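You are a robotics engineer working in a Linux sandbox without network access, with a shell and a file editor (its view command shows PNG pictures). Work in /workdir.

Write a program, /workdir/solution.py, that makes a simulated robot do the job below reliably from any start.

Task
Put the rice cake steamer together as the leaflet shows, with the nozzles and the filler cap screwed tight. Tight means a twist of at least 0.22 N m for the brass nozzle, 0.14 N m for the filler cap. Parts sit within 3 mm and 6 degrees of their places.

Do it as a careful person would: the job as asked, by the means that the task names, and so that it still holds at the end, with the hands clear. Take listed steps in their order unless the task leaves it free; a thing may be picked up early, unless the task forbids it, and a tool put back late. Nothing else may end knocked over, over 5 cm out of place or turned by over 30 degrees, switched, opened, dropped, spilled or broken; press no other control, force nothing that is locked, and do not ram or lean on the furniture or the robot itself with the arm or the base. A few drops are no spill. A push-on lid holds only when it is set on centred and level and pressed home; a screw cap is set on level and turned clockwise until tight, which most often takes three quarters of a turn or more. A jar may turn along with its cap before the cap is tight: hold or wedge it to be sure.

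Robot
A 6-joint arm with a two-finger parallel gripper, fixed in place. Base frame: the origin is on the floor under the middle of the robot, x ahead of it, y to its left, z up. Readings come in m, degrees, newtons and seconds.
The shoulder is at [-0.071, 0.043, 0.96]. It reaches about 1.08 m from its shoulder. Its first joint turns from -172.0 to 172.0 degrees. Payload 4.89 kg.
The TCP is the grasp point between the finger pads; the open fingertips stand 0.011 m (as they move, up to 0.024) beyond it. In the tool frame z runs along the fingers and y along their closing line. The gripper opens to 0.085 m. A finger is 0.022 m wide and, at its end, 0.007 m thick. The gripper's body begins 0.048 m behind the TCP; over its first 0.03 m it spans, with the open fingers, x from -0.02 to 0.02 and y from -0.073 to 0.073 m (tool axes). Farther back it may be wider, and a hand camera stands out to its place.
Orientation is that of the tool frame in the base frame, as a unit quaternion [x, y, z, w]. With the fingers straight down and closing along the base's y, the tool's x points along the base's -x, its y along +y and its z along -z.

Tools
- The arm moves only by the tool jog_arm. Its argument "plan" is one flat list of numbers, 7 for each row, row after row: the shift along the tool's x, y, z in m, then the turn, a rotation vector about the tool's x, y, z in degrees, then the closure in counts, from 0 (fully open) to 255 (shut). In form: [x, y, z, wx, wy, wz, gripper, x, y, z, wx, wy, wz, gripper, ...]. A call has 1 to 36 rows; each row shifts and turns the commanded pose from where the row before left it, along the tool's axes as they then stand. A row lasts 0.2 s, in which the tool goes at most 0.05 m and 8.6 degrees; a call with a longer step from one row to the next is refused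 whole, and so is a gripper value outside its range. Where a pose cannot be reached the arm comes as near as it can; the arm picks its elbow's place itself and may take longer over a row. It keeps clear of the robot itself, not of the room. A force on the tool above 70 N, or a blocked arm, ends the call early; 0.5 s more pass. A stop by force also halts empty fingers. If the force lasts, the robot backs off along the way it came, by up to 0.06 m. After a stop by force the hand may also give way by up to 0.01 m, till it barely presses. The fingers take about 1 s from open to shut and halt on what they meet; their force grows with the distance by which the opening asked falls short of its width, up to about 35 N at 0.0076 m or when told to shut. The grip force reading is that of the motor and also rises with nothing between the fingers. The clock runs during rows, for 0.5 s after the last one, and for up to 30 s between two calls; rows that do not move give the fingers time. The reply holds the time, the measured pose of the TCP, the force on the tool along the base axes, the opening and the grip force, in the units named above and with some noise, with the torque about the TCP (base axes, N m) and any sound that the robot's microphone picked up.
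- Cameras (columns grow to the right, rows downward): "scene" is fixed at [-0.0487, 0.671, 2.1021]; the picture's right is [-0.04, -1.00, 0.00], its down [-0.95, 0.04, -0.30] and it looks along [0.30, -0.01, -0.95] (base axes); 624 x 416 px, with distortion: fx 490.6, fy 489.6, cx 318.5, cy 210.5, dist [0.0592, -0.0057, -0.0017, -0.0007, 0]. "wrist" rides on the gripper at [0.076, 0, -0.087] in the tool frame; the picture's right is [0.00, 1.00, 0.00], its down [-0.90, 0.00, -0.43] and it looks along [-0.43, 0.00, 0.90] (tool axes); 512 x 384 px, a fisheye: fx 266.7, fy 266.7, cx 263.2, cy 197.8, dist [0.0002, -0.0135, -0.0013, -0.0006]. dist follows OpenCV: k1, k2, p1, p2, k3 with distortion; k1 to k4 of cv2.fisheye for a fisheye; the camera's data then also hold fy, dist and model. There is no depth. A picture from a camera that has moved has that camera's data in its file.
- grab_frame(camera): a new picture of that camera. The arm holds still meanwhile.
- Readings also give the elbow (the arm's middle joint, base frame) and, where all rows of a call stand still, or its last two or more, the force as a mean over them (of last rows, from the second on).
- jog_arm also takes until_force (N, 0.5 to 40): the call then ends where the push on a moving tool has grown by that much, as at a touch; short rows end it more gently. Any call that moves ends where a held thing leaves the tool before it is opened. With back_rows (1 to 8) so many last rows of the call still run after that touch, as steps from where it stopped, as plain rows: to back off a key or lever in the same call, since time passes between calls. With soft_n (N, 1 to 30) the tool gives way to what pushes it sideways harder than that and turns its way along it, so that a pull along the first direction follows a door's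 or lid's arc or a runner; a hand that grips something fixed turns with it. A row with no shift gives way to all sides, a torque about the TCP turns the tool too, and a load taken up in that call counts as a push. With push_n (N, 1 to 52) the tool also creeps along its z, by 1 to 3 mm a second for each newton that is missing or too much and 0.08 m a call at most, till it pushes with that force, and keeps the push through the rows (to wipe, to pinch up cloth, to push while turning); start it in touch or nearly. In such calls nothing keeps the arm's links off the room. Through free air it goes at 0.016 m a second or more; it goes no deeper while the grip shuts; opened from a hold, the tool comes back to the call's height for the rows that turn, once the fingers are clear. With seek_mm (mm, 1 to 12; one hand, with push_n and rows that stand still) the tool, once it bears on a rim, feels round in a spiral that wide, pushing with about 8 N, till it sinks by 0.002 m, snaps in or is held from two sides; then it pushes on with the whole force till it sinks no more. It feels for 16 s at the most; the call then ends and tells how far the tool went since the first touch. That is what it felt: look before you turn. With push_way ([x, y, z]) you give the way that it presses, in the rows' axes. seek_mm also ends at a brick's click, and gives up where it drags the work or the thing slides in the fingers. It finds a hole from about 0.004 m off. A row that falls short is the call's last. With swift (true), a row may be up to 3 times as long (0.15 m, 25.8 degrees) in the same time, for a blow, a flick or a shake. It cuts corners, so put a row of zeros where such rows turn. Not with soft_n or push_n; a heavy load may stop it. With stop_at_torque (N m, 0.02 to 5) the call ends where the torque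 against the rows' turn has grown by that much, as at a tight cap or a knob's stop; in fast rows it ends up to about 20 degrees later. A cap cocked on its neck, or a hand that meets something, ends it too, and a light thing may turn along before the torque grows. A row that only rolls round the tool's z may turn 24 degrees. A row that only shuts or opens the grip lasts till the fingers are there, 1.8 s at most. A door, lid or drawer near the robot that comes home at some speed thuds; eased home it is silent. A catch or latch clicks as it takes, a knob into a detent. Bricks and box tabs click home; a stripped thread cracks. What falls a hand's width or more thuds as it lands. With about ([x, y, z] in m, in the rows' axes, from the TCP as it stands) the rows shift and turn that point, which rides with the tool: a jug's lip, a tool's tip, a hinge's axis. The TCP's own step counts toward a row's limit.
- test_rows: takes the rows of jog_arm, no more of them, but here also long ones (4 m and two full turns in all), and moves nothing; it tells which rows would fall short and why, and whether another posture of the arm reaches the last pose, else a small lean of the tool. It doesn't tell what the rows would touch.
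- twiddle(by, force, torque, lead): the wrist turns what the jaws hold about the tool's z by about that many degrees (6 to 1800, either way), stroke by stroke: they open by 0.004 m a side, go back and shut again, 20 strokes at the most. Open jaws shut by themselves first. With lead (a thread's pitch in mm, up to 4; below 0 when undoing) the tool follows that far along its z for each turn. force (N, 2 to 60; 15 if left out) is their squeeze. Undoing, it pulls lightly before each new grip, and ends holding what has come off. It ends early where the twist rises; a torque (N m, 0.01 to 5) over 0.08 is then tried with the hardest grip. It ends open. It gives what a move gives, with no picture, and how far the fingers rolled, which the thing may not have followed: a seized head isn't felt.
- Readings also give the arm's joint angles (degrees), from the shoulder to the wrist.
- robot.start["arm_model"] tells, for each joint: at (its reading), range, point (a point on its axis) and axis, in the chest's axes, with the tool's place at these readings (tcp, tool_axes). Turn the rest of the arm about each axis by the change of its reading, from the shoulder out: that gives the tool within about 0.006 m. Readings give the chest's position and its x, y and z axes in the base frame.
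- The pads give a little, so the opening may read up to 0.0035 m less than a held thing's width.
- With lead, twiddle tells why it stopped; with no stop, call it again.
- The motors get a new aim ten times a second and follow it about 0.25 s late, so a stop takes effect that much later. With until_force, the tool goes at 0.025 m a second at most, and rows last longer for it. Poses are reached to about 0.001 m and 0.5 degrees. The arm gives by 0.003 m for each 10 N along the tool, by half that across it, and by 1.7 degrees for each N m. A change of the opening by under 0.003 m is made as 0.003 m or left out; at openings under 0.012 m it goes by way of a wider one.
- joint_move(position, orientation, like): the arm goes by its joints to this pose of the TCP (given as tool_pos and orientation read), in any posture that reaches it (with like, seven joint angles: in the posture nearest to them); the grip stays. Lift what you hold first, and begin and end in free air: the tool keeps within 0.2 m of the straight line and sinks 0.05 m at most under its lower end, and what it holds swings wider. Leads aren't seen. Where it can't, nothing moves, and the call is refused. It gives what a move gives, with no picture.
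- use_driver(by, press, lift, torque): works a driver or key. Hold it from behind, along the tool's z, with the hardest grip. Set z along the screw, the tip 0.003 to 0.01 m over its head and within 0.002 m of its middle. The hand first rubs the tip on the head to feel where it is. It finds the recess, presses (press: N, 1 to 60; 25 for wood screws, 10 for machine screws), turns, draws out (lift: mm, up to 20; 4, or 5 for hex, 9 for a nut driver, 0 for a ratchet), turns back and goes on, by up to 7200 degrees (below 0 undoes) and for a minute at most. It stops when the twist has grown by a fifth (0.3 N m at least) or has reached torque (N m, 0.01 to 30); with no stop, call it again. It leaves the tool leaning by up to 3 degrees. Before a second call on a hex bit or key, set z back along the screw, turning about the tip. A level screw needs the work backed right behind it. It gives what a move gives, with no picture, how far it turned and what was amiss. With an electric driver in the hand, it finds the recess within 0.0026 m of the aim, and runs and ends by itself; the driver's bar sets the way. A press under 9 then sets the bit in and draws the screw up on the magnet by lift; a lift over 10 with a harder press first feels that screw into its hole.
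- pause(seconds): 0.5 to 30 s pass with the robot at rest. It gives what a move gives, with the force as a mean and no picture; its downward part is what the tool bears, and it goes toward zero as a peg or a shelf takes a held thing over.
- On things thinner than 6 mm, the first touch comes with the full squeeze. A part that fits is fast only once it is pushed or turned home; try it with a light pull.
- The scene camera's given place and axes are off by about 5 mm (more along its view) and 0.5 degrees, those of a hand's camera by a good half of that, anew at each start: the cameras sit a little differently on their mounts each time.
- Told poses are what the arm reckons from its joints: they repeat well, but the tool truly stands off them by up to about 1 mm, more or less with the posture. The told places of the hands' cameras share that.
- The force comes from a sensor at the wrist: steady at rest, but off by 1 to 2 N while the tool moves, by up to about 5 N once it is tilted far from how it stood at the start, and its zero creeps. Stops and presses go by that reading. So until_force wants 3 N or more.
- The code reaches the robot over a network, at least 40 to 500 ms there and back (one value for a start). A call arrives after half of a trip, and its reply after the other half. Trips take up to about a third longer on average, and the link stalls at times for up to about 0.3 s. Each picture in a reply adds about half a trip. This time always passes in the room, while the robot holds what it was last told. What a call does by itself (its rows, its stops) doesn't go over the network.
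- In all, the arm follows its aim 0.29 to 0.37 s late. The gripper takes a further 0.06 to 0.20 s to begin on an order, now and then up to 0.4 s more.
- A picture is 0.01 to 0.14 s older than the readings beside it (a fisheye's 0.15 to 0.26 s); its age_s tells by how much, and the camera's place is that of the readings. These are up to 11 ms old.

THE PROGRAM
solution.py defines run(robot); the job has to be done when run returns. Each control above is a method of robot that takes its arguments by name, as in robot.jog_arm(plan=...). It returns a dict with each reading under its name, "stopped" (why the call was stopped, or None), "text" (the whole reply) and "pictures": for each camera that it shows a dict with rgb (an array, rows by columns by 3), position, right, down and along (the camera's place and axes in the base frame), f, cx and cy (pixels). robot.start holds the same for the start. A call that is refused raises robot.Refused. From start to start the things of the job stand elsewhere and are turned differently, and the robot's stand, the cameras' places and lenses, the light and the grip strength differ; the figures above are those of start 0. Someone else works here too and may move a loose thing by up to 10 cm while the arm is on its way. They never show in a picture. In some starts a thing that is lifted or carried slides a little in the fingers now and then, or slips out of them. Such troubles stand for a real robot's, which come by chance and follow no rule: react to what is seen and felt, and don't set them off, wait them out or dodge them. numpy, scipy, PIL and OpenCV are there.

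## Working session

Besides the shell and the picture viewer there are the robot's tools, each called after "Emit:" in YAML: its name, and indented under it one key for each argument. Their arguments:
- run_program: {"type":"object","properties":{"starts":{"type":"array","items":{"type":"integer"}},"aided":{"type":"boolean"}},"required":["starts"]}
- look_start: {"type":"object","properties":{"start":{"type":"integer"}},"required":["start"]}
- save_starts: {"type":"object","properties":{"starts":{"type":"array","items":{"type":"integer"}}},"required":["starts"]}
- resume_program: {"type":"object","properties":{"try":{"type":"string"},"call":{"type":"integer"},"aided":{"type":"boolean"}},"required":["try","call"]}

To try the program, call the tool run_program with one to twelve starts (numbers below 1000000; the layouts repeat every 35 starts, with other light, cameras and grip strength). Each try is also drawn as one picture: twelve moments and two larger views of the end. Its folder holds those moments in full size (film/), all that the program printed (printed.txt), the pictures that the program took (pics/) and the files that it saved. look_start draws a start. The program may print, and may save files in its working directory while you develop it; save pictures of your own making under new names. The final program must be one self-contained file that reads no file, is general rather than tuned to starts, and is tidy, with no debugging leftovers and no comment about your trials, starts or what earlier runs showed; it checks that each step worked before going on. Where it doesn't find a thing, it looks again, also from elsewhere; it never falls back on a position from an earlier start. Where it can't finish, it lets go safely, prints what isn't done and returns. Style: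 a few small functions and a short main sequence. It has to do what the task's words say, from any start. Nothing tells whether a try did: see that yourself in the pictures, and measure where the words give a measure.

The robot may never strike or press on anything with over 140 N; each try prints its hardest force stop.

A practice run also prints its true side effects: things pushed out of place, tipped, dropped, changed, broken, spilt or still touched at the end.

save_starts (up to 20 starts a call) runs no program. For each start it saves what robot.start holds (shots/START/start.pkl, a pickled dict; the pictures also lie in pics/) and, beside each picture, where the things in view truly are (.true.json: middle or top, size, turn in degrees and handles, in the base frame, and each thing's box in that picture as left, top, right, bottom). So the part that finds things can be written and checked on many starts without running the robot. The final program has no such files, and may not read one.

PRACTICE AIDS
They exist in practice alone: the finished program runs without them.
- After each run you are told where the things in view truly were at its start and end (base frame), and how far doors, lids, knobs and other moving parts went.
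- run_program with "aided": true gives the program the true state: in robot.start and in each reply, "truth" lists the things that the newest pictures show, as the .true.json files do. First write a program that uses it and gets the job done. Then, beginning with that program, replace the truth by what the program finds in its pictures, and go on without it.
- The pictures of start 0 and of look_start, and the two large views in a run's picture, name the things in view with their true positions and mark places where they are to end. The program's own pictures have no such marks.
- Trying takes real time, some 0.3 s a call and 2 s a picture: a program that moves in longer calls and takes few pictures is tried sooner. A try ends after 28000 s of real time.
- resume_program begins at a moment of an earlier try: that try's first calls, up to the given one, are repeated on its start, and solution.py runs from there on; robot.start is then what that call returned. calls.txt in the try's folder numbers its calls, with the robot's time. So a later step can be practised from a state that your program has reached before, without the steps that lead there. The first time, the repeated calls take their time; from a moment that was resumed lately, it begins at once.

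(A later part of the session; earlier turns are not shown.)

Emit:
run_program:
  starts: [1,3,5,7,8,10,11,15,17,41,44,47]
  aided: true

```text
start 1: the program ran to its end; ended at 85 s after 38 calls; force stops 0; side effects: none; picture: runs/014_start1/film.png
truly, at the start (base frame, m): steamer boiler middle [0.462, 0.797, 0.788], turned 42.0 degrees; drip dish middle [0.278, 0.977, 0.752], turned -22.0 degrees; bamboo tube middle [0.592, 0.601, 0.799], turned -48.0 degrees; rattan sleeve middle [0.527, 0.544, 0.764], turned -48.0 degrees; bamboo tube middle [0.639, 0.547, 0.799], turned -8.0 degrees; rattan sleeve middle [0.574, 0.49, 0.764], turned -48.0 degrees; bamboo tube middle [0.687, 0.493, 0.799], turned 32.0 degrees; rattan sleeve middle [0.622, 0.436, 0.764], turned -48.0 degrees; push stick middle [0.736, 0.566, 0.813], turned -48.0 degrees; brass nozzle middle [0.135, 0.94, 0.76], turned -47.0 degrees; brass nozzle middle [0.183, 0.889, 0.76], turned -47.0 degrees; brass nozzle middle [0.23, 0.837, 0.76], turned -47.0 degrees; filler cap middle [0.67, 0.641, 0.755], turned -48.0 degrees
truly, at the end (base frame, m): steamer boiler middle [0.469, 0.787, 0.788], turned 37.0 degrees; drip dish middle [0.253, 0.944, 0.759], turned -30.0 degrees; bamboo tube middle [0.592, 0.601, 0.799], turned -48.0 degrees; rattan sleeve middle [0.527, 0.544, 0.764], turned -48.0 degrees; bamboo tube middle [0.639, 0.547, 0.799], turned -8.0 degrees; rattan sleeve middle [0.574, 0.49, 0.764], turned -48.0 degrees; bamboo tube middle [0.687, 0.493, 0.799], turned 32.0 degrees; rattan sleeve middle [0.622, 0.436, 0.764], turned -48.0 degrees; push stick middle [0.736, 0.566, 0.813], turned -48.0 degrees; brass nozzle middle [0.135, 0.94, 0.76],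 turned -47.0 degrees; brass nozzle middle [0.181, 0.887, 0.76], turned -47.0 degrees; brass nozzle middle [0.23, 0.837, 0.76], turned -47.0 degrees; filler cap middle [0.67, 0.641, 0.755], turned -48.0 degrees; drip dish tray middle [0.249, 0.95, 0.747], turned -47.0 degrees; leaflet middle [0.608, 1.07, 0.873], turned -41.0 degrees
[0.23, 0.837, 0.76], 0), ('filler cap', [0.67, 0.641, 0.755], 0)]
   t=85.0 stopped in row 10: the held thing left the tool; the commanded pose is now the measured one
Not done: dish, nozzle, cap, tube, sleeve, stick (the arm was stopped (stopped in row 10: the held thing left the tool; the commanded pose is now the measured one))
                                                                                                                                                                                                                                                                                                                                                                                                                                                                                                                                                                                                                                                                                                                                                                                                                                                                                                                                                                                                                                                                                                                                                                                                                                                                                                                                                                                                                                                                                                                                                                                                                                                                                                                                                                                                   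                                                                                                                                                                                                                                                                                                                                                                                 
twists left 12 real 217
t=81 the boiler is no longer where it was

start 3: the program ran to its end; ended at 837 s after 365 calls; force stops 0; side effects: none; picture: runs/014_start3/film.png
truly, at the start (base frame, m): steamer boiler middle [0.402, 0.714, 0.788], turned -89.0 degrees; drip dish middle [0.205, 0.926, 0.752], turned -20.0 degrees; bamboo tube middle [0.539, 0.543, 0.799], turned -45.0 degrees; rattan sleeve middle [0.478, 0.481, 0.764], turned -45.0 degrees; bamboo tube middle [0.59, 0.492, 0.799], turned -5.0 degrees; rattan sleeve middle [0.529, 0.43, 0.764], turned -45.0 degrees; bamboo tube middle [0.624, 0.425, 0.799], turned 106.0 degrees; rattan sleeve middle [0.553, 0.36, 0.764], turned -45.0 degrees; push stick middle [0.686, 0.516, 0.813], turned -45.0 degrees; brass nozzle middle [0.063, 0.884, 0.76], turned -45.0 degrees; brass nozzle middle [0.113, 0.834, 0.76], turned -45.0 degrees; brass nozzle middle [0.162, 0.785, 0.76], turned -45.0 degrees; filler cap middle [0.615, 0.587, 0.755], turned -45.0 degrees; bamboo tube tray middle [0.587, 0.488, 0.752], turned -45.0 degrees
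truly, at the end (base frame, m): steamer boiler middle [0.403, 0.714, 0.788], turned -90.0 degrees; drip dish middle [0.4, 0.713, 0.826], turned -90.0 degrees; bamboo tube middle [0.373, 0.76, 0.888], turned -17.0 degrees; rattan sleeve middle [0.374, 0.76, 0.893], turned -24.0 degrees; bamboo tube middle [0.454, 0.714, 0.888], turned 16.0 degrees; rattan sleeve middle [0.455, 0.714, 0.893], turned -24.0 degrees; bamboo tube middle [0.374, 0.667, 0.888], turned 136.0 degrees; rattan sleeve middle [0.374, 0.667, 0.893], turned -15.0 degrees; push stick middle [0.478, 0.779, 0.827], turned -65.0 degrees; brass nozzle middle [0.454, 0.714, 0.837], turned -33.0 degrees; brass nozzle middle [0.373, 0.76, 0.837], turned -89.0 degrees; brass nozzle middle [0.374, 0.667, 0.837], turned 27.0 degrees; filler cap middle [0.4, 0.714, 0.833], turned -21.0 degrees; leaflet middle [0.554, 0.95, 0.873], turned -48.0 degrees; bamboo tube tray middle [0.587, 0.488, 0.752], turned -45.0 degrees; drip dish tray middle [0.176, 0.898, 0.747], turned -45.0 degrees
04 -0.17  0.  ] w=14.0 sq=33
    boiler boiler q 0.79 moved [-0.3  0.1  0. ] turn [ 0.   0.  -0.2] lean 0.0  [v89]
    check stick q 0.91 moved [-0.6  0.8 -1.5] turn [-0.1  0.  -0. ] lean 0.1 err [-0.3  1.9 -0.8] tilt 0 [v90]
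== saved stick done call 364 t=832 real=2879 cpu=67
                                                                                                                                                                                                                                                                                                                                                                                                                                                                                                                                                                                                                                                                                                                                                                                                                                                                                                                                                                                                                                                                                                                                                                                                                                                                                                                                                                                                                                                                                                                                                                                                                                                                                                                                                                                                                                                                                                                                                                                                                                                                                                                                                                                    
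twists 0.44 0.38 0.38 0.23 left 0 real 2884
t=222 the arm was stopped (stopped in row 5: the held thing left the tool; t

start 5: the program ran to its end; ended at 833 s after 390 calls; force stops 0; side effects: none; picture: runs/014_start5/film.png
truly, at the start (base frame, m): steamer boiler middle [0.578, 0.672, 0.788], turned -35.0 degrees; drip dish middle [0.387, 0.89, 0.752], turned -21.0 degrees; bamboo tube middle [0.723, 0.505, 0.799], turned -49.0 degrees; rattan sleeve middle [0.657, 0.448, 0.764], turned -49.0 degrees; bamboo tube middle [0.77, 0.451, 0.799], turned -9.0 degrees; rattan sleeve middle [0.704, 0.394, 0.764], turned -49.0 degrees; bamboo tube middle [0.804, 0.387, 0.799], turned 165.0 degrees; rattan sleeve middle [0.732, 0.323, 0.764], turned 79.0 degrees; push stick middle [0.867, 0.469, 0.813], turned -49.0 degrees; brass nozzle middle [0.245, 0.849, 0.76], turned -46.0 degrees; brass nozzle middle [0.28, 0.79, 0.76], turned -19.0 degrees; brass nozzle middle [0.343, 0.749, 0.76], turned -46.0 degrees; filler cap middle [0.801, 0.544, 0.755], turned -49.0 degrees
truly, at the end (base frame, m): steamer boiler middle [0.578, 0.671, 0.788], turned -35.0 degrees; drip dish middle [0.576, 0.668, 0.826], turned -35.0 degrees; bamboo tube middle [0.522, 0.674, 0.888], turned -34.0 degrees; rattan sleeve middle [0.523, 0.675, 0.893], turned -22.0 degrees; bamboo tube middle [0.598, 0.62, 0.888], turned 5.0 degrees; rattan sleeve middle [0.607, 0.712, 0.893], turned -75.0 degrees; bamboo tube middle [0.608, 0.713, 0.888], turned 149.0 degrees; rattan sleeve middle [0.599, 0.619, 0.893], turned 103.0 degrees; push stick middle [0.567, 0.771, 0.827], turned -107.0 degrees; brass nozzle middle [0.523, 0.674, 0.837], turned -28.0 degrees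; brass nozzle middle [0.599, 0.62, 0.837], turned -51.0 degrees; brass nozzle middle [0.607, 0.713, 0.837], turned -126.0 degrees; filler cap middle [0.576, 0.669, 0.833], turned 2.0 degrees; drip dish tray middle [0.358, 0.862, 0.747], turned -46.0 degrees; leaflet middle [0.877, 0.807, 0.873], turned -50.0 degrees
.07 -0.1   0.02] w=13.7 sq=38
    boiler boiler q 0.75 moved [-0.2 -0.3  0. ] turn [ 0.   0.  -0.2] lean 0.0  [v89]
    check stick q 0.82 moved [ 0.7  1.2 -1.9] turn [-0.3  0.   0. ] lean 0.3 err [ 2.3  0.  -2.3] tilt 0 [v90]
== saved stick done call 389 t=829 real=2867 cpu=59
                                                                                                                                                                                                                                                                                                                                                                                                                                                                                                                                                                                                                                                                                                                                                                                                                                                                                                                                                                                                                                                                                                                                                                                                                                                                                                                                                                                                                                                                                                                                                                                                                                                                                                                                                                                                                                                                          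                                                                                                                                                                                                                                                                                                          
twists 0.41 0.50 0.56 0.22 left 0 real 2871
t=73 the arm was stopped (stopped in row 5: the held thing left the tool; t

start 7: the program ran to its end; ended at 500 s after 229 calls; force stops 0; side effects: none; picture: runs/014_start7/film.png
truly, at the start (base frame, m): steamer boiler middle [0.648, 0.637, 0.788], turned -151.0 degrees; drip dish middle [0.422, 0.841, 0.752], turned -22.0 degrees; bamboo tube middle [0.751, 0.472, 0.799], turned -45.0 degrees; rattan sleeve middle [0.69, 0.41, 0.764], turned -45.0 degrees; bamboo tube middle [0.787, 0.414, 0.799], turned -124.0 degrees; rattan sleeve middle [0.741, 0.36, 0.764], turned -45.0 degrees; bamboo tube middle [0.817, 0.334, 0.799], turned -150.0 degrees; rattan sleeve middle [0.765, 0.292, 0.764], turned -162.0 degrees; push stick middle [0.898, 0.446, 0.813], turned -45.0 degrees; brass nozzle middle [0.28, 0.802, 0.76], turned -47.0 degrees; brass nozzle middle [0.328, 0.752, 0.76], turned -47.0 degrees; brass nozzle middle [0.376, 0.701, 0.76], turned -47.0 degrees; filler cap middle [0.827, 0.517, 0.755], turned -45.0 degrees
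truly, at the end (base frame, m): steamer boiler middle [0.647, 0.637, 0.788], turned -151.0 degrees; drip dish middle [0.646, 0.64, 0.826], turned -31.0 degrees; bamboo tube middle [0.751, 0.472, 0.799], turned -45.0 degrees; rattan sleeve middle [0.69, 0.41, 0.764], turned -45.0 degrees; bamboo tube middle [0.787, 0.414, 0.799], turned -124.0 degrees; rattan sleeve middle [0.741, 0.36, 0.764], turned -45.0 degrees; bamboo tube middle [0.817, 0.334, 0.799], turned -150.0 degrees; rattan sleeve middle [0.765, 0.292, 0.764], turned -162.0 degrees; push stick middle [0.898, 0.446, 0.813], turned -45.0 degrees; brass nozzle middle [0.672, 0.592, 0.837], turned -73.0 degrees; brass nozzle middle [0.674, 0.685, 0.837], turned -123.0 degrees; brass nozzle middle [0.592, 0.64, 0.837], turned -14.0 degrees; filler cap middle [0.819, 0.452, 0.755], turned -45.0 degrees; bamboo tube tray middle [0.799, 0.418, 0.752], turned -45.0 degrees; leaflet middle [0.862, 0.795, 0.873], turned -44.0 degrees
0), ('brass nozzle', [0.672, 0.592, 0.837], 0), ('brass nozzle', [0.674, 0.685, 0.837], 0), ('brass nozzle', [0.592, 0.64, 0.837], 0), ('filler cap', [0.819, 0.452, 0.755], 0)]
Not done: cap, tube, sleeve, stick (no cap can be reached)
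                                                                                                                                                                                                                                                                                                                                                                                                                                                                                                                                                                                                                                                                                                                                                                                                                                                                                                                                                                                                                                                                                                                                                                                                                                                                                                                                                                                                                                                                                                                                                                                                                                                                                                                                                                                                                                                                                                                                                                                                                                                                                                                                                                                    
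twists 0.40 0.36 0.36 left 8 real 1881
t=437 the cap is no longer where it was
t=456 no cap can be reached
t=478 no cap can be reached
t=495 no cap can be reached

start 8: the program ran to its end; ended at 749 s after 359 calls; force stops 0; side effects: none; picture: runs/014_start8/film.png
truly, at the start (base frame, m): steamer boiler middle [0.448, 0.614, 0.788], turned -37.0 degrees; drip dish middle [0.24, 0.82, 0.752], turned -20.0 degrees; bamboo tube middle [0.575, 0.436, 0.799], turned -45.0 degrees; rattan sleeve middle [0.513, 0.375, 0.764], turned -45.0 degrees; bamboo tube middle [0.641, 0.402, 0.799], turned -113.0 degrees; rattan sleeve middle [0.564, 0.324, 0.764], turned -45.0 degrees; bamboo tube middle [0.677, 0.334, 0.799], turned 35.0 degrees; rattan sleeve middle [0.615, 0.273, 0.764], turned -45.0 degrees; push stick middle [0.721, 0.41, 0.813], turned -45.0 degrees; brass nozzle middle [0.099, 0.778, 0.76], turned -45.0 degrees; brass nozzle middle [0.115, 0.721, 0.76], turned 35.0 degrees; brass nozzle middle [0.198, 0.679, 0.76], turned -45.0 degrees; filler cap middle [0.651, 0.481, 0.755], turned -45.0 degrees; bamboo tube tray middle [0.622, 0.382, 0.752], turned -45.0 degrees
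truly, at the end (base frame, m): steamer boiler middle [0.448, 0.614, 0.788], turned -37.0 degrees; drip dish middle [0.447, 0.613, 0.826], turned -37.0 degrees; bamboo tube middle [0.468, 0.562, 0.888], turned -32.0 degrees; rattan sleeve middle [0.468, 0.563, 0.893], turned -32.0 degrees; bamboo tube middle [0.479, 0.656, 0.888], turned -89.0 degrees; rattan sleeve middle [0.394, 0.619, 0.893], turned -13.0 degrees; bamboo tube middle [0.394, 0.619, 0.888], turned 68.0 degrees; rattan sleeve middle [0.48, 0.656, 0.893], turned -12.0 degrees; push stick middle [0.44, 0.714, 0.827], turned -12.0 degrees; brass nozzle middle [0.468, 0.563, 0.837], turned -90.0 degrees; brass nozzle middle [0.393, 0.619, 0.837], turned 50.0 degrees; brass nozzle middle [0.479, 0.656, 0.837], turned -139.0 degrees; filler cap middle [0.447, 0.612, 0.833], turned 9.0 degrees; leaflet middle [0.722, 0.736, 0.873], turned -34.0 degrees; drip dish tray middle [0.212, 0.792, 0.747], turned -45.0 degrees
 got
   down, short by 0.7 t=741.4 p=[440.9 714.4 887.4] F=[0.6 0.1 0.8] T=[-0.01  0.08  0.03] w=14.0 sq=22
    boiler boiler q 0.82 moved [-0.  -0.1  0. ] turn [ 0.  0. -0.] lean 0.0  [v85]
    check stick q 0.87 moved [-0.9  0.3 -0.4] turn [-0.2 -0.1  0. ] lean 0.2 err [ 0.6  0.6 -0.3] tilt 0 [v86]
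== saved stick done call 358 t=745 real=2706 cpu=54
                                                                                                                                                                                                                                                                                                                                                                                                                                                                                                                                                                                                                                                                                                                                                                                                                                                                                                                                                                                                                                                                                                                                                                                                                                                                                                                                                                                                                                                                                                                                                                                                                                                                                                                                                                                                                                                                                                                                                                                                                                                                                                                                                                                    
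twists 0.45 0.46 0.44 0.25 left 0 real 2710

start 10: the program ran to its end; ended at 717 s after 371 calls; force stops 0; side effects: none; picture: runs/014_start10/film.png
truly, at the start (base frame, m): steamer boiler middle [0.533, 0.689, 0.788], turned -39.0 degrees; drip dish middle [0.36, 0.955, 0.752], turned -13.0 degrees; bamboo tube middle [0.688, 0.556, 0.799], turned -46.0 degrees; rattan sleeve middle [0.626, 0.495, 0.764], turned -46.0 degrees; bamboo tube middle [0.738, 0.504, 0.799], turned -6.0 degrees; rattan sleeve middle [0.676, 0.443, 0.764], turned -46.0 degrees; bamboo tube middle [0.788, 0.453, 0.799], turned 34.0 degrees; rattan sleeve middle [0.726, 0.392, 0.764], turned -46.0 degrees; push stick middle [0.834, 0.528, 0.813], turned -46.0 degrees; brass nozzle middle [0.224, 0.896, 0.76], turned -38.0 degrees; brass nozzle middle [0.279, 0.853, 0.76], turned -38.0 degrees; brass nozzle middle [0.334, 0.81, 0.76], turned -38.0 degrees; filler cap middle [0.764, 0.599, 0.755], turned -46.0 degrees
truly, at the end (base frame, m): steamer boiler middle [0.533, 0.689, 0.788], turned -39.0 degrees; drip dish middle [0.531, 0.688, 0.826], turned -39.0 degrees; bamboo tube middle [0.478, 0.695, 0.888], turned -23.0 degrees; rattan sleeve middle [0.567, 0.729, 0.893], turned -104.0 degrees; bamboo tube middle [0.566, 0.729, 0.888], turned -35.0 degrees; rattan sleeve middle [0.551, 0.638, 0.893], turned -25.0 degrees; bamboo tube middle [0.551, 0.637, 0.888], turned 57.0 degrees; rattan sleeve middle [0.478, 0.696, 0.893], turned -15.0 degrees; push stick middle [0.529, 0.789, 0.827], turned -105.0 degrees; brass nozzle middle [0.551, 0.637, 0.837], turned -43.0 degrees; brass nozzle middle [0.566, 0.73, 0.837], turned -133.0 degrees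; brass nozzle middle [0.478, 0.696, 0.837], turned -15.0 degrees; filler cap middle [0.532, 0.688, 0.833], turned 24.0 degrees; leaflet middle [0.804, 0.855, 0.873], turned -34.0 degrees; drip dish tray middle [0.335, 0.924, 0.747], turned -38.0 degrees; bamboo tube tray middle [0.734, 0.501, 0.752], turned -46.0 degrees
t
   down, short by 1.3 t=710.3 p=[526.5 788.5 890.9] F=[-0.6 -0.3  0.4] T=[ 0.04 -0.1   0.01] w=14.0 sq=41
    boiler boiler q 0.75 moved [-0.4 -0.2  0. ] turn [0.  0.  0.1] lean 0.0  [v85]
    check stick q 0.95 moved [ 1.2 -0.4 -1.1] turn [-0.   0.1 -0. ] lean 0.1 err [ 2.6 -0.2 -1.7] tilt 0 [v86]
== saved stick done call 370 t=713 real=2762 cpu=59
                                                                                                                                                                                                                                                                                                                                                                                                                                                                                                                                                                                                                                                                                                                                                                                                                                                                                                                                                                                                                                                                                                                                                                                                                                                                                                                                                                                                                                                                                                                                                                                                                                                                                                                                                                                          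                                                                                                                                                                                                                                                                                                                                                                                          
twists 0.40 0.57 0.40 0.24 left 0 real 2767

start 11: the program ran to its end; ended at 699 s after 352 calls; force stops 0; side effects: none; picture: runs/014_start11/film.png
truly, at the start (base frame, m): steamer boiler middle [0.535, 0.639, 0.788], turned -125.0 degrees; drip dish middle [0.32, 0.8, 0.752], turned -30.0 degrees; bamboo tube middle [0.653, 0.447, 0.799], turned -50.0 degrees; rattan sleeve middle [0.586, 0.391, 0.764], turned -50.0 degrees; bamboo tube middle [0.683, 0.369, 0.799], turned -150.0 degrees; rattan sleeve middle [0.633, 0.336, 0.764], turned -50.0 degrees; bamboo tube middle [0.733, 0.334, 0.799], turned 133.0 degrees; rattan sleeve middle [0.679, 0.28, 0.764], turned -50.0 degrees; push stick middle [0.797, 0.407, 0.813], turned -50.0 degrees; brass nozzle middle [0.174, 0.781, 0.76], turned -55.0 degrees; brass nozzle middle [0.214, 0.724, 0.76], turned -55.0 degrees; brass nozzle middle [0.255, 0.667, 0.76], turned -55.0 degrees; filler cap middle [0.732, 0.484, 0.755], turned -50.0 degrees
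truly, at the end (base frame, m): steamer boiler middle [0.534, 0.639, 0.788], turned -125.0 degrees; drip dish middle [0.532, 0.64, 0.826], turned -5.0 degrees; bamboo tube middle [0.483, 0.618, 0.888], turned -36.0 degrees; rattan sleeve middle [0.536, 0.694, 0.893], turned -35.0 degrees; bamboo tube middle [0.537, 0.694, 0.888], turned -118.0 degrees; rattan sleeve middle [0.483, 0.618, 0.893], turned -15.0 degrees; bamboo tube middle [0.576, 0.61, 0.888], turned 153.0 degrees; rattan sleeve middle [0.576, 0.61, 0.893], turned -29.0 degrees; push stick middle [0.634, 0.65, 0.827], turned 5.0 degrees; brass nozzle middle [0.576, 0.609, 0.837], turned -66.0 degrees; brass nozzle middle [0.537, 0.694, 0.837], turned -115.0 degrees; brass nozzle middle [0.483, 0.618, 0.837], turned -6.0 degrees; filler cap middle [0.532, 0.64, 0.833], turned -26.0 degrees; leaflet middle [0.686, 0.869, 0.873], turned -48.0 degrees; bamboo tube tray middle [0.695, 0.388, 0.752], turned -50.0 degrees
 down, short by -0.2 t=692.7 p=[633.3 650.5 888.5] F=[ 0.1 -0.1  0.7] T=[ 0.02 -0.01  0.03] w=13.7 sq=21
    boiler boiler q 0.80 moved [-0.4 -0.8  0. ] turn [ 0.   0.  -0.5] lean 0.0  [v85]
    check stick q 0.94 moved [ 0.5  0.7 -1.3] turn [-0.1  0.2 -0. ] lean 0.2 err [-0.9 -0.2 -1.1] tilt 0 [v86]
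== saved stick done call 351 t=696 real=2579 cpu=54
                                                                                                                                                                                                                                                                                                                                                                                                                                                                                                                                                                                                                                                                                                                                                                                                                                                                                                                                                                                                                                                                                                                                                                                                                                                                                                                                                                                                                                                                                                                                                                                                                                                                                                                                                                                                                                                                                                                                                                                                                                                                                                                                                                                    
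twists 0.37 0.39 0.34 0.23 left 0 real 2583

start 15: the program ran to its end; ended at 783 s after 357 calls; force stops 0; side effects: none; picture: runs/014_start15/film.png
truly, at the start (base frame, m): steamer boiler middle [0.426, 0.686, 0.788], turned -163.0 degrees; drip dish middle [0.243, 0.904, 0.752], turned -18.0 degrees; bamboo tube middle [0.55, 0.495, 0.799], turned -43.0 degrees; rattan sleeve middle [0.491, 0.431, 0.764], turned -43.0 degrees; bamboo tube middle [0.603, 0.445, 0.799], turned -3.0 degrees; rattan sleeve middle [0.548, 0.396, 0.764], turned 66.0 degrees; bamboo tube middle [0.655, 0.396, 0.799], turned 37.0 degrees; rattan sleeve middle [0.595, 0.333, 0.764], turned -43.0 degrees; push stick middle [0.697, 0.473, 0.813], turned -43.0 degrees; brass nozzle middle [0.103, 0.856, 0.76], turned -43.0 degrees; brass nozzle middle [0.155, 0.809, 0.76], turned -43.0 degrees; brass nozzle middle [0.206, 0.761, 0.76], turned -43.0 degrees; filler cap middle [0.624, 0.541, 0.755], turned -43.0 degrees
truly, at the end (base frame, m): steamer boiler middle [0.425, 0.686, 0.788], turned -163.0 degrees; drip dish middle [0.424, 0.688, 0.826], turned -42.0 degrees; bamboo tube middle [0.461, 0.728, 0.888], turned -25.0 degrees; rattan sleeve middle [0.46, 0.729, 0.893], turned -23.0 degrees; bamboo tube middle [0.372, 0.7, 0.888], turned 24.0 degrees; rattan sleeve middle [0.44, 0.637, 0.893], turned 84.0 degrees; bamboo tube middle [0.44, 0.636, 0.888], turned 64.0 degrees; rattan sleeve middle [0.372, 0.7, 0.893], turned -6.0 degrees; push stick middle [0.51, 0.633, 0.827], turned -26.0 degrees; brass nozzle middle [0.441, 0.637, 0.837], turned -92.0 degrees; brass nozzle middle [0.461, 0.728, 0.837], turned -142.0 degrees; filler cap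 middle [0.424, 0.688, 0.833], turned 15.0 degrees; bamboo tube tray middle [0.599, 0.442, 0.752], turned -43.0 degrees; leaflet middle [0.568, 0.958, 0.873], turned -51.0 degrees
t
   down, short by 0.1 t=775.0 p=[511.2 632.5 888.4] F=[-1.1  0.4  1.5] T=[-0.02 -0.19 -0.02] w=14.1 sq=20
    boiler boiler q 0.90 moved [ 0. -0.  0.] turn [ 0.   0.  -0.9] lean 0.0  [v85]
    check stick q 0.91 moved [ 0.5  0.8 -0.8] turn [-0.1  0.2  0. ] lean 0.2 err [-0.4 -0.2 -1.2] tilt 0 [v86]
== saved stick done call 356 t=778 real=2832 cpu=53
                                                                                                                                                                                                                                                                                                                                                                                                                                                                                                                                                                                                                                                                                                                                                                                                                                                                                                                                                                                                                                                                                                                                                                                                                                                                                                                                                                                                                                                                                                                                                                                                                                                                                                                                                                                                                                                                                                                                          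                                                                                                                                                                                                                                          
twists 0.38 0.39 0.40 0.22 left 0 real 2837

start 17: the program ran to its end; ended at 861 s after 405 calls; force stops 0; side effects: none; picture: runs/014_start17/film.png
truly, at the start (base frame, m): steamer boiler middle [0.495, 0.769, 0.788], turned -39.0 degrees; drip dish middle [0.268, 0.939, 0.752], turned -16.0 degrees; bamboo tube middle [0.61, 0.549, 0.799], turned -45.0 degrees; rattan sleeve middle [0.548, 0.488, 0.764], turned -45.0 degrees; bamboo tube middle [0.661, 0.498, 0.799], turned -5.0 degrees; rattan sleeve middle [0.599, 0.437, 0.764], turned -45.0 degrees; bamboo tube middle [0.686, 0.423, 0.799], turned -16.0 degrees; rattan sleeve middle [0.628, 0.362, 0.764], turned -98.0 degrees; push stick middle [0.756, 0.523, 0.813], turned -45.0 degrees; brass nozzle middle [0.13, 0.886, 0.76], turned -41.0 degrees; brass nozzle middle [0.159, 0.824, 0.76], turned 14.0 degrees; brass nozzle middle [0.236, 0.795, 0.76], turned -41.0 degrees; filler cap middle [0.685, 0.594, 0.755], turned -45.0 degrees; drip dish tray middle [0.242, 0.909, 0.747], turned -41.0 degrees
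truly, at the end (base frame, m): steamer boiler middle [0.495, 0.77, 0.788], turned -40.0 degrees; drip dish middle [0.493, 0.768, 0.826], turned -40.0 degrees; bamboo tube middle [0.528, 0.809, 0.888], turned -75.0 degrees; rattan sleeve middle [0.528, 0.809, 0.893], turned -105.0 degrees; bamboo tube middle [0.44, 0.777, 0.888], turned 5.0 degrees; rattan sleeve middle [0.441, 0.776, 0.893], turned -65.0 degrees; bamboo tube middle [0.512, 0.717, 0.888], turned 5.0 degrees; rattan sleeve middle [0.512, 0.716, 0.893], turned -82.0 degrees; push stick middle [0.756, 0.523, 0.813], turned -45.0 degrees; brass nozzle middle [0.528, 0.81, 0.837], turned -138.0 degrees; brass nozzle middle [0.512, 0.717, 0.837], turned -77.0 degrees; filler cap middle [0.494, 0.768, 0.833], turned 12.0 degrees; bamboo tube tray middle [0.657, 0.495, 0.752], turned -45.0 degrees; leaflet middle [0.773, 0.847, 0.873], turned -47.0 degrees
0), ('brass nozzle', [0.512, 0.717, 0.837], 0), ('filler cap', [0.494, 0.768, 0.833], 0)]
Not done: stick (the stick is no longer where it was)
                                                                                                                                                                                                                                                                                                                                                                                                                                                                                                                                                                                                                                                                                                                                                                                                                                                                                                                                                                                                                                                                                                                                                                                                                                                                                                                                                                            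                                                                                                                                                                                                                                                                                                                                                                                                                                                                                                                                                                                                                                                                                                                                                                                                        
twists 0.41 0.45 0.37 0.26 left 1 real 2989
t=717 the sleeve is no longer where it was
t=779 the stick is no longer where it was
t=807 the stick is no longer where it was
t=832 the stick is no longer where it was
t=858 the stick is no longer where it was

start 41: the program ran to its end; ended at 733 s after 373 calls; force stops 0; side effects: none; picture: runs/014_start41/film.png
truly, at the start (base frame, m): steamer boiler middle [0.508, 0.68, 0.788], turned 75.0 degrees; drip dish middle [0.324, 0.911, 0.752], turned -16.0 degrees; bamboo tube middle [0.638, 0.494, 0.799], turned -51.0 degrees; rattan sleeve middle [0.571, 0.439, 0.764], turned -51.0 degrees; bamboo tube middle [0.684, 0.438, 0.799], turned -11.0 degrees; rattan sleeve middle [0.616, 0.383, 0.764], turned -51.0 degrees; bamboo tube middle [0.739, 0.395, 0.799], turned -74.0 degrees; rattan sleeve middle [0.662, 0.327, 0.764], turned -51.0 degrees; push stick middle [0.781, 0.453, 0.813], turned -51.0 degrees; brass nozzle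 middle [0.186, 0.86, 0.76], turned -41.0 degrees; brass nozzle middle [0.238, 0.814, 0.76], turned -41.0 degrees; brass nozzle middle [0.291, 0.767, 0.76], turned -41.0 degrees; filler cap middle [0.718, 0.53, 0.755], turned -51.0 degrees
truly, at the end (base frame, m): steamer boiler middle [0.507, 0.679, 0.788], turned 75.0 degrees; drip dish middle [0.51, 0.678, 0.826], turned -45.0 degrees; bamboo tube middle [0.523, 0.626, 0.888], turned -37.0 degrees; rattan sleeve middle [0.548, 0.718, 0.893], turned -95.0 degrees; bamboo tube middle [0.458, 0.692, 0.888], turned 13.0 degrees; rattan sleeve middle [0.458, 0.693, 0.893], turned -26.0 degrees; bamboo tube middle [0.548, 0.717, 0.888], turned -80.0 degrees; rattan sleeve middle [0.523, 0.626, 0.893], turned -27.0 degrees; push stick middle [0.417, 0.636, 0.827], turned 25.0 degrees; brass nozzle middle [0.458, 0.693, 0.837], turned -41.0 degrees; brass nozzle middle [0.548, 0.716, 0.837], turned -142.0 degrees; brass nozzle middle [0.523, 0.626, 0.837], turned -82.0 degrees; filler cap middle [0.51, 0.678, 0.833], turned -1.0 degrees; drip dish tray middle [0.298, 0.881, 0.747], turned -41.0 degrees; bamboo tube tray middle [0.68, 0.435, 0.752], turned -51.0 degrees
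T=[-0.05 -0.13  0.  ] w=13.5 sq=40
    boiler boiler q 0.73 moved [0. 0. 0.] turn [ 0.   0.  -0.1] lean 0.0  [v89]
    check stick q 0.90 moved [-0.1 -0.  -0.7] turn [ 0.1  0.  -0. ] lean 0.1 err [-0.1 -0.4 -1.1] tilt 0 [v90]
== saved stick done call 372 t=729 real=2754 cpu=72
                                                                                                                                                                                                                                                                                                                                                                                                                                                                                                                                                                                                                                                                                                                                                                                                                                                                                                                                                                                                                                                                                                                                                                                                                                                                                                                                                                                                                                                                                                                                                                                                                                                                                                                                                                                                                                                                                                                                                                                                                                                                                                                                                                                    
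twists 0.32 0.35 0.41 0.24 left 0 real 2758
t=480 the arm was stopped (stopped in row 4: the held thing left the tool; t

start 44: the program ran to its end; ended at 799 s after 365 calls; force stops 0; side effects: none; picture: runs/014_start44/film.png
truly, at the start (base frame, m): steamer boiler middle [0.452, 0.707, 0.788], turned 75.0 degrees; drip dish middle [0.25, 0.944, 0.752], turned -8.0 degrees; bamboo tube middle [0.602, 0.544, 0.799], turned -41.0 degrees; rattan sleeve middle [0.546, 0.478, 0.764], turned -41.0 degrees; bamboo tube middle [0.657, 0.497, 0.799], turned -1.0 degrees; rattan sleeve middle [0.6, 0.431, 0.764], turned -41.0 degrees; bamboo tube middle [0.712, 0.45, 0.799], turned 39.0 degrees; rattan sleeve middle [0.655, 0.384, 0.764], turned -41.0 degrees; push stick middle [0.75, 0.529, 0.813], turned -41.0 degrees; brass nozzle middle [0.12, 0.874, 0.76], turned -33.0 degrees; brass nozzle middle [0.16, 0.817, 0.76], turned 11.0 degrees; brass nozzle middle [0.237, 0.797, 0.76], turned -33.0 degrees; filler cap middle [0.675, 0.594, 0.755], turned -41.0 degrees
truly, at the end (base frame, m): steamer boiler middle [0.451, 0.708, 0.788], turned 75.0 degrees; drip dish middle [0.454, 0.707, 0.826], turned -45.0 degrees; bamboo tube middle [0.401, 0.721, 0.888], turned -25.0 degrees; rattan sleeve middle [0.468, 0.655, 0.893], turned -25.0 degrees; bamboo tube middle [0.492, 0.745, 0.888], turned 14.0 degrees; rattan sleeve middle [0.493, 0.745, 0.893], turned -56.0 degrees; bamboo tube middle [0.468, 0.655, 0.888], turned 64.0 degrees; rattan sleeve middle [0.402, 0.721, 0.893], turned -6.0 degrees; push stick middle [0.465, 0.804, 0.823], turned -78.0 degrees; brass nozzle middle [0.467, 0.655, 0.837], turned -84.0 degrees;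 brass nozzle middle [0.401, 0.721, 0.837], turned 15.0 degrees; brass nozzle middle [0.492, 0.745, 0.837], turned -135.0 degrees; filler cap middle [0.454, 0.707, 0.833], turned 4.0 degrees; leaflet middle [0.727, 0.906, 0.873], turned -47.0 degrees; drip dish tray middle [0.228, 0.911, 0.747], turned -33.0 degrees
one
   down, short by -3.3 t=791.5 p=[466.5 804.2 886.6] F=[ 1.  -0.1  1.4] T=[-0.06 -0.09  0.02] w=13.9 sq=29
    boiler boiler q 0.76 moved [-0.2 -0.2  0. ] turn [0.  0.  0.1] lean 0.0  [v85]
    check stick q 0.88 moved [ 2.6 -1.8 -3.6] turn [ 0.5  0.3 -0. ] lean 0.6 err [0.4 2.6 0.2] tilt 3 [v86]
== saved stick done call 364 t=795 real=2818 cpu=53
                                                                                                                                                                                                                                                                                                                                                                                                                                                                                                                                                                                                                                                                                                                                                                                                                                                                                                                                                                                                                                                                                                                                                                                                                                                                                                                                                                                                                                                                                                                                                                                                                                                                                                                                                                                                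                                                                                                                                                                                                                                                                                                                                                                                    
twists 0.40 0.38 0.32 0.24 left 0 real 2822

start 47: the program ran to its end; ended at 286 s after 131 calls; force stops 0; side effects: none; picture: runs/014_start47/film.png
truly, at the start (base frame, m): steamer boiler middle [0.551, 0.674, 0.788], turned 27.0 degrees; drip dish middle [0.394, 0.902, 0.752], turned -20.0 degrees; bamboo tube middle [0.716, 0.507, 0.799], turned -45.0 degrees; rattan sleeve middle [0.655, 0.446, 0.764], turned -45.0 degrees; bamboo tube middle [0.776, 0.483, 0.799], turned 113.0 degrees; rattan sleeve middle [0.706, 0.395, 0.764], turned -45.0 degrees; bamboo tube middle [0.818, 0.405, 0.799], turned 35.0 degrees; rattan sleeve middle [0.756, 0.344, 0.764], turned -45.0 degrees; push stick middle [0.862, 0.481, 0.813], turned -45.0 degrees; brass nozzle middle [0.252, 0.86, 0.76], turned -45.0 degrees; brass nozzle middle [0.296, 0.791, 0.76], turned 142.0 degrees; brass nozzle middle [0.35, 0.761, 0.76], turned -45.0 degrees; filler cap middle [0.792, 0.552, 0.755], turned -45.0 degrees
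truly, at the end (base frame, m): steamer boiler middle [0.551, 0.674, 0.788], turned 27.0 degrees; drip dish middle [0.542, 0.825, 0.794], turned -99.0 degrees; bamboo tube middle [0.716, 0.507, 0.799], turned -45.0 degrees; rattan sleeve middle [0.655, 0.446, 0.764], turned -45.0 degrees; bamboo tube middle [0.776, 0.483, 0.799], turned 113.0 degrees; rattan sleeve middle [0.706, 0.395, 0.764], turned -45.0 degrees; bamboo tube middle [0.818, 0.405, 0.799], turned 35.0 degrees; rattan sleeve middle [0.756, 0.344, 0.764], turned -45.0 degrees; push stick middle [0.862, 0.481, 0.813], turned -45.0 degrees; brass nozzle middle [0.252, 0.86, 0.76], turned -45.0 degrees; brass nozzle middle [0.296, 0.792, 0.76], turned 142.0 degrees; brass nozzle middle [0.35, 0.761, 0.76], turned -45.0 degrees; filler cap middle [0.792, 0.552, 0.755], turned -45.0 degrees; drip dish tray middle [0.365, 0.874, 0.747], turned -45.0 degrees
 0.813], 0), ('brass nozzle', [0.252, 0.86, 0.76], 0), ('brass nozzle', [0.296, 0.792, 0.76], 0), ('brass nozzle', [0.35, 0.761, 0.76], 0), ('filler cap', [0.792, 0.552, 0.755], 0)]
Not done: dish, nozzle, cap, tube, sleeve, stick (no dish is to be seen)
                                                                                                                                                                                                                                                                                                                                                                                                                                                                                                                                                                                                                                                                                                                                                                                                                                                                                                                                                                                                                                                                                                                                                                                                                                                           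                                                                                                                                                                                                                                                                                                                                                                                                                                                                                                                                                                                                                                                                                                                                                                                                                                                                                                                         
twists left 12 real 758
t=76 the part is not in the fingers
t=149 no dish is to be seen
t=216 no dish is to be seen
t=282 no dish is to be seen
```

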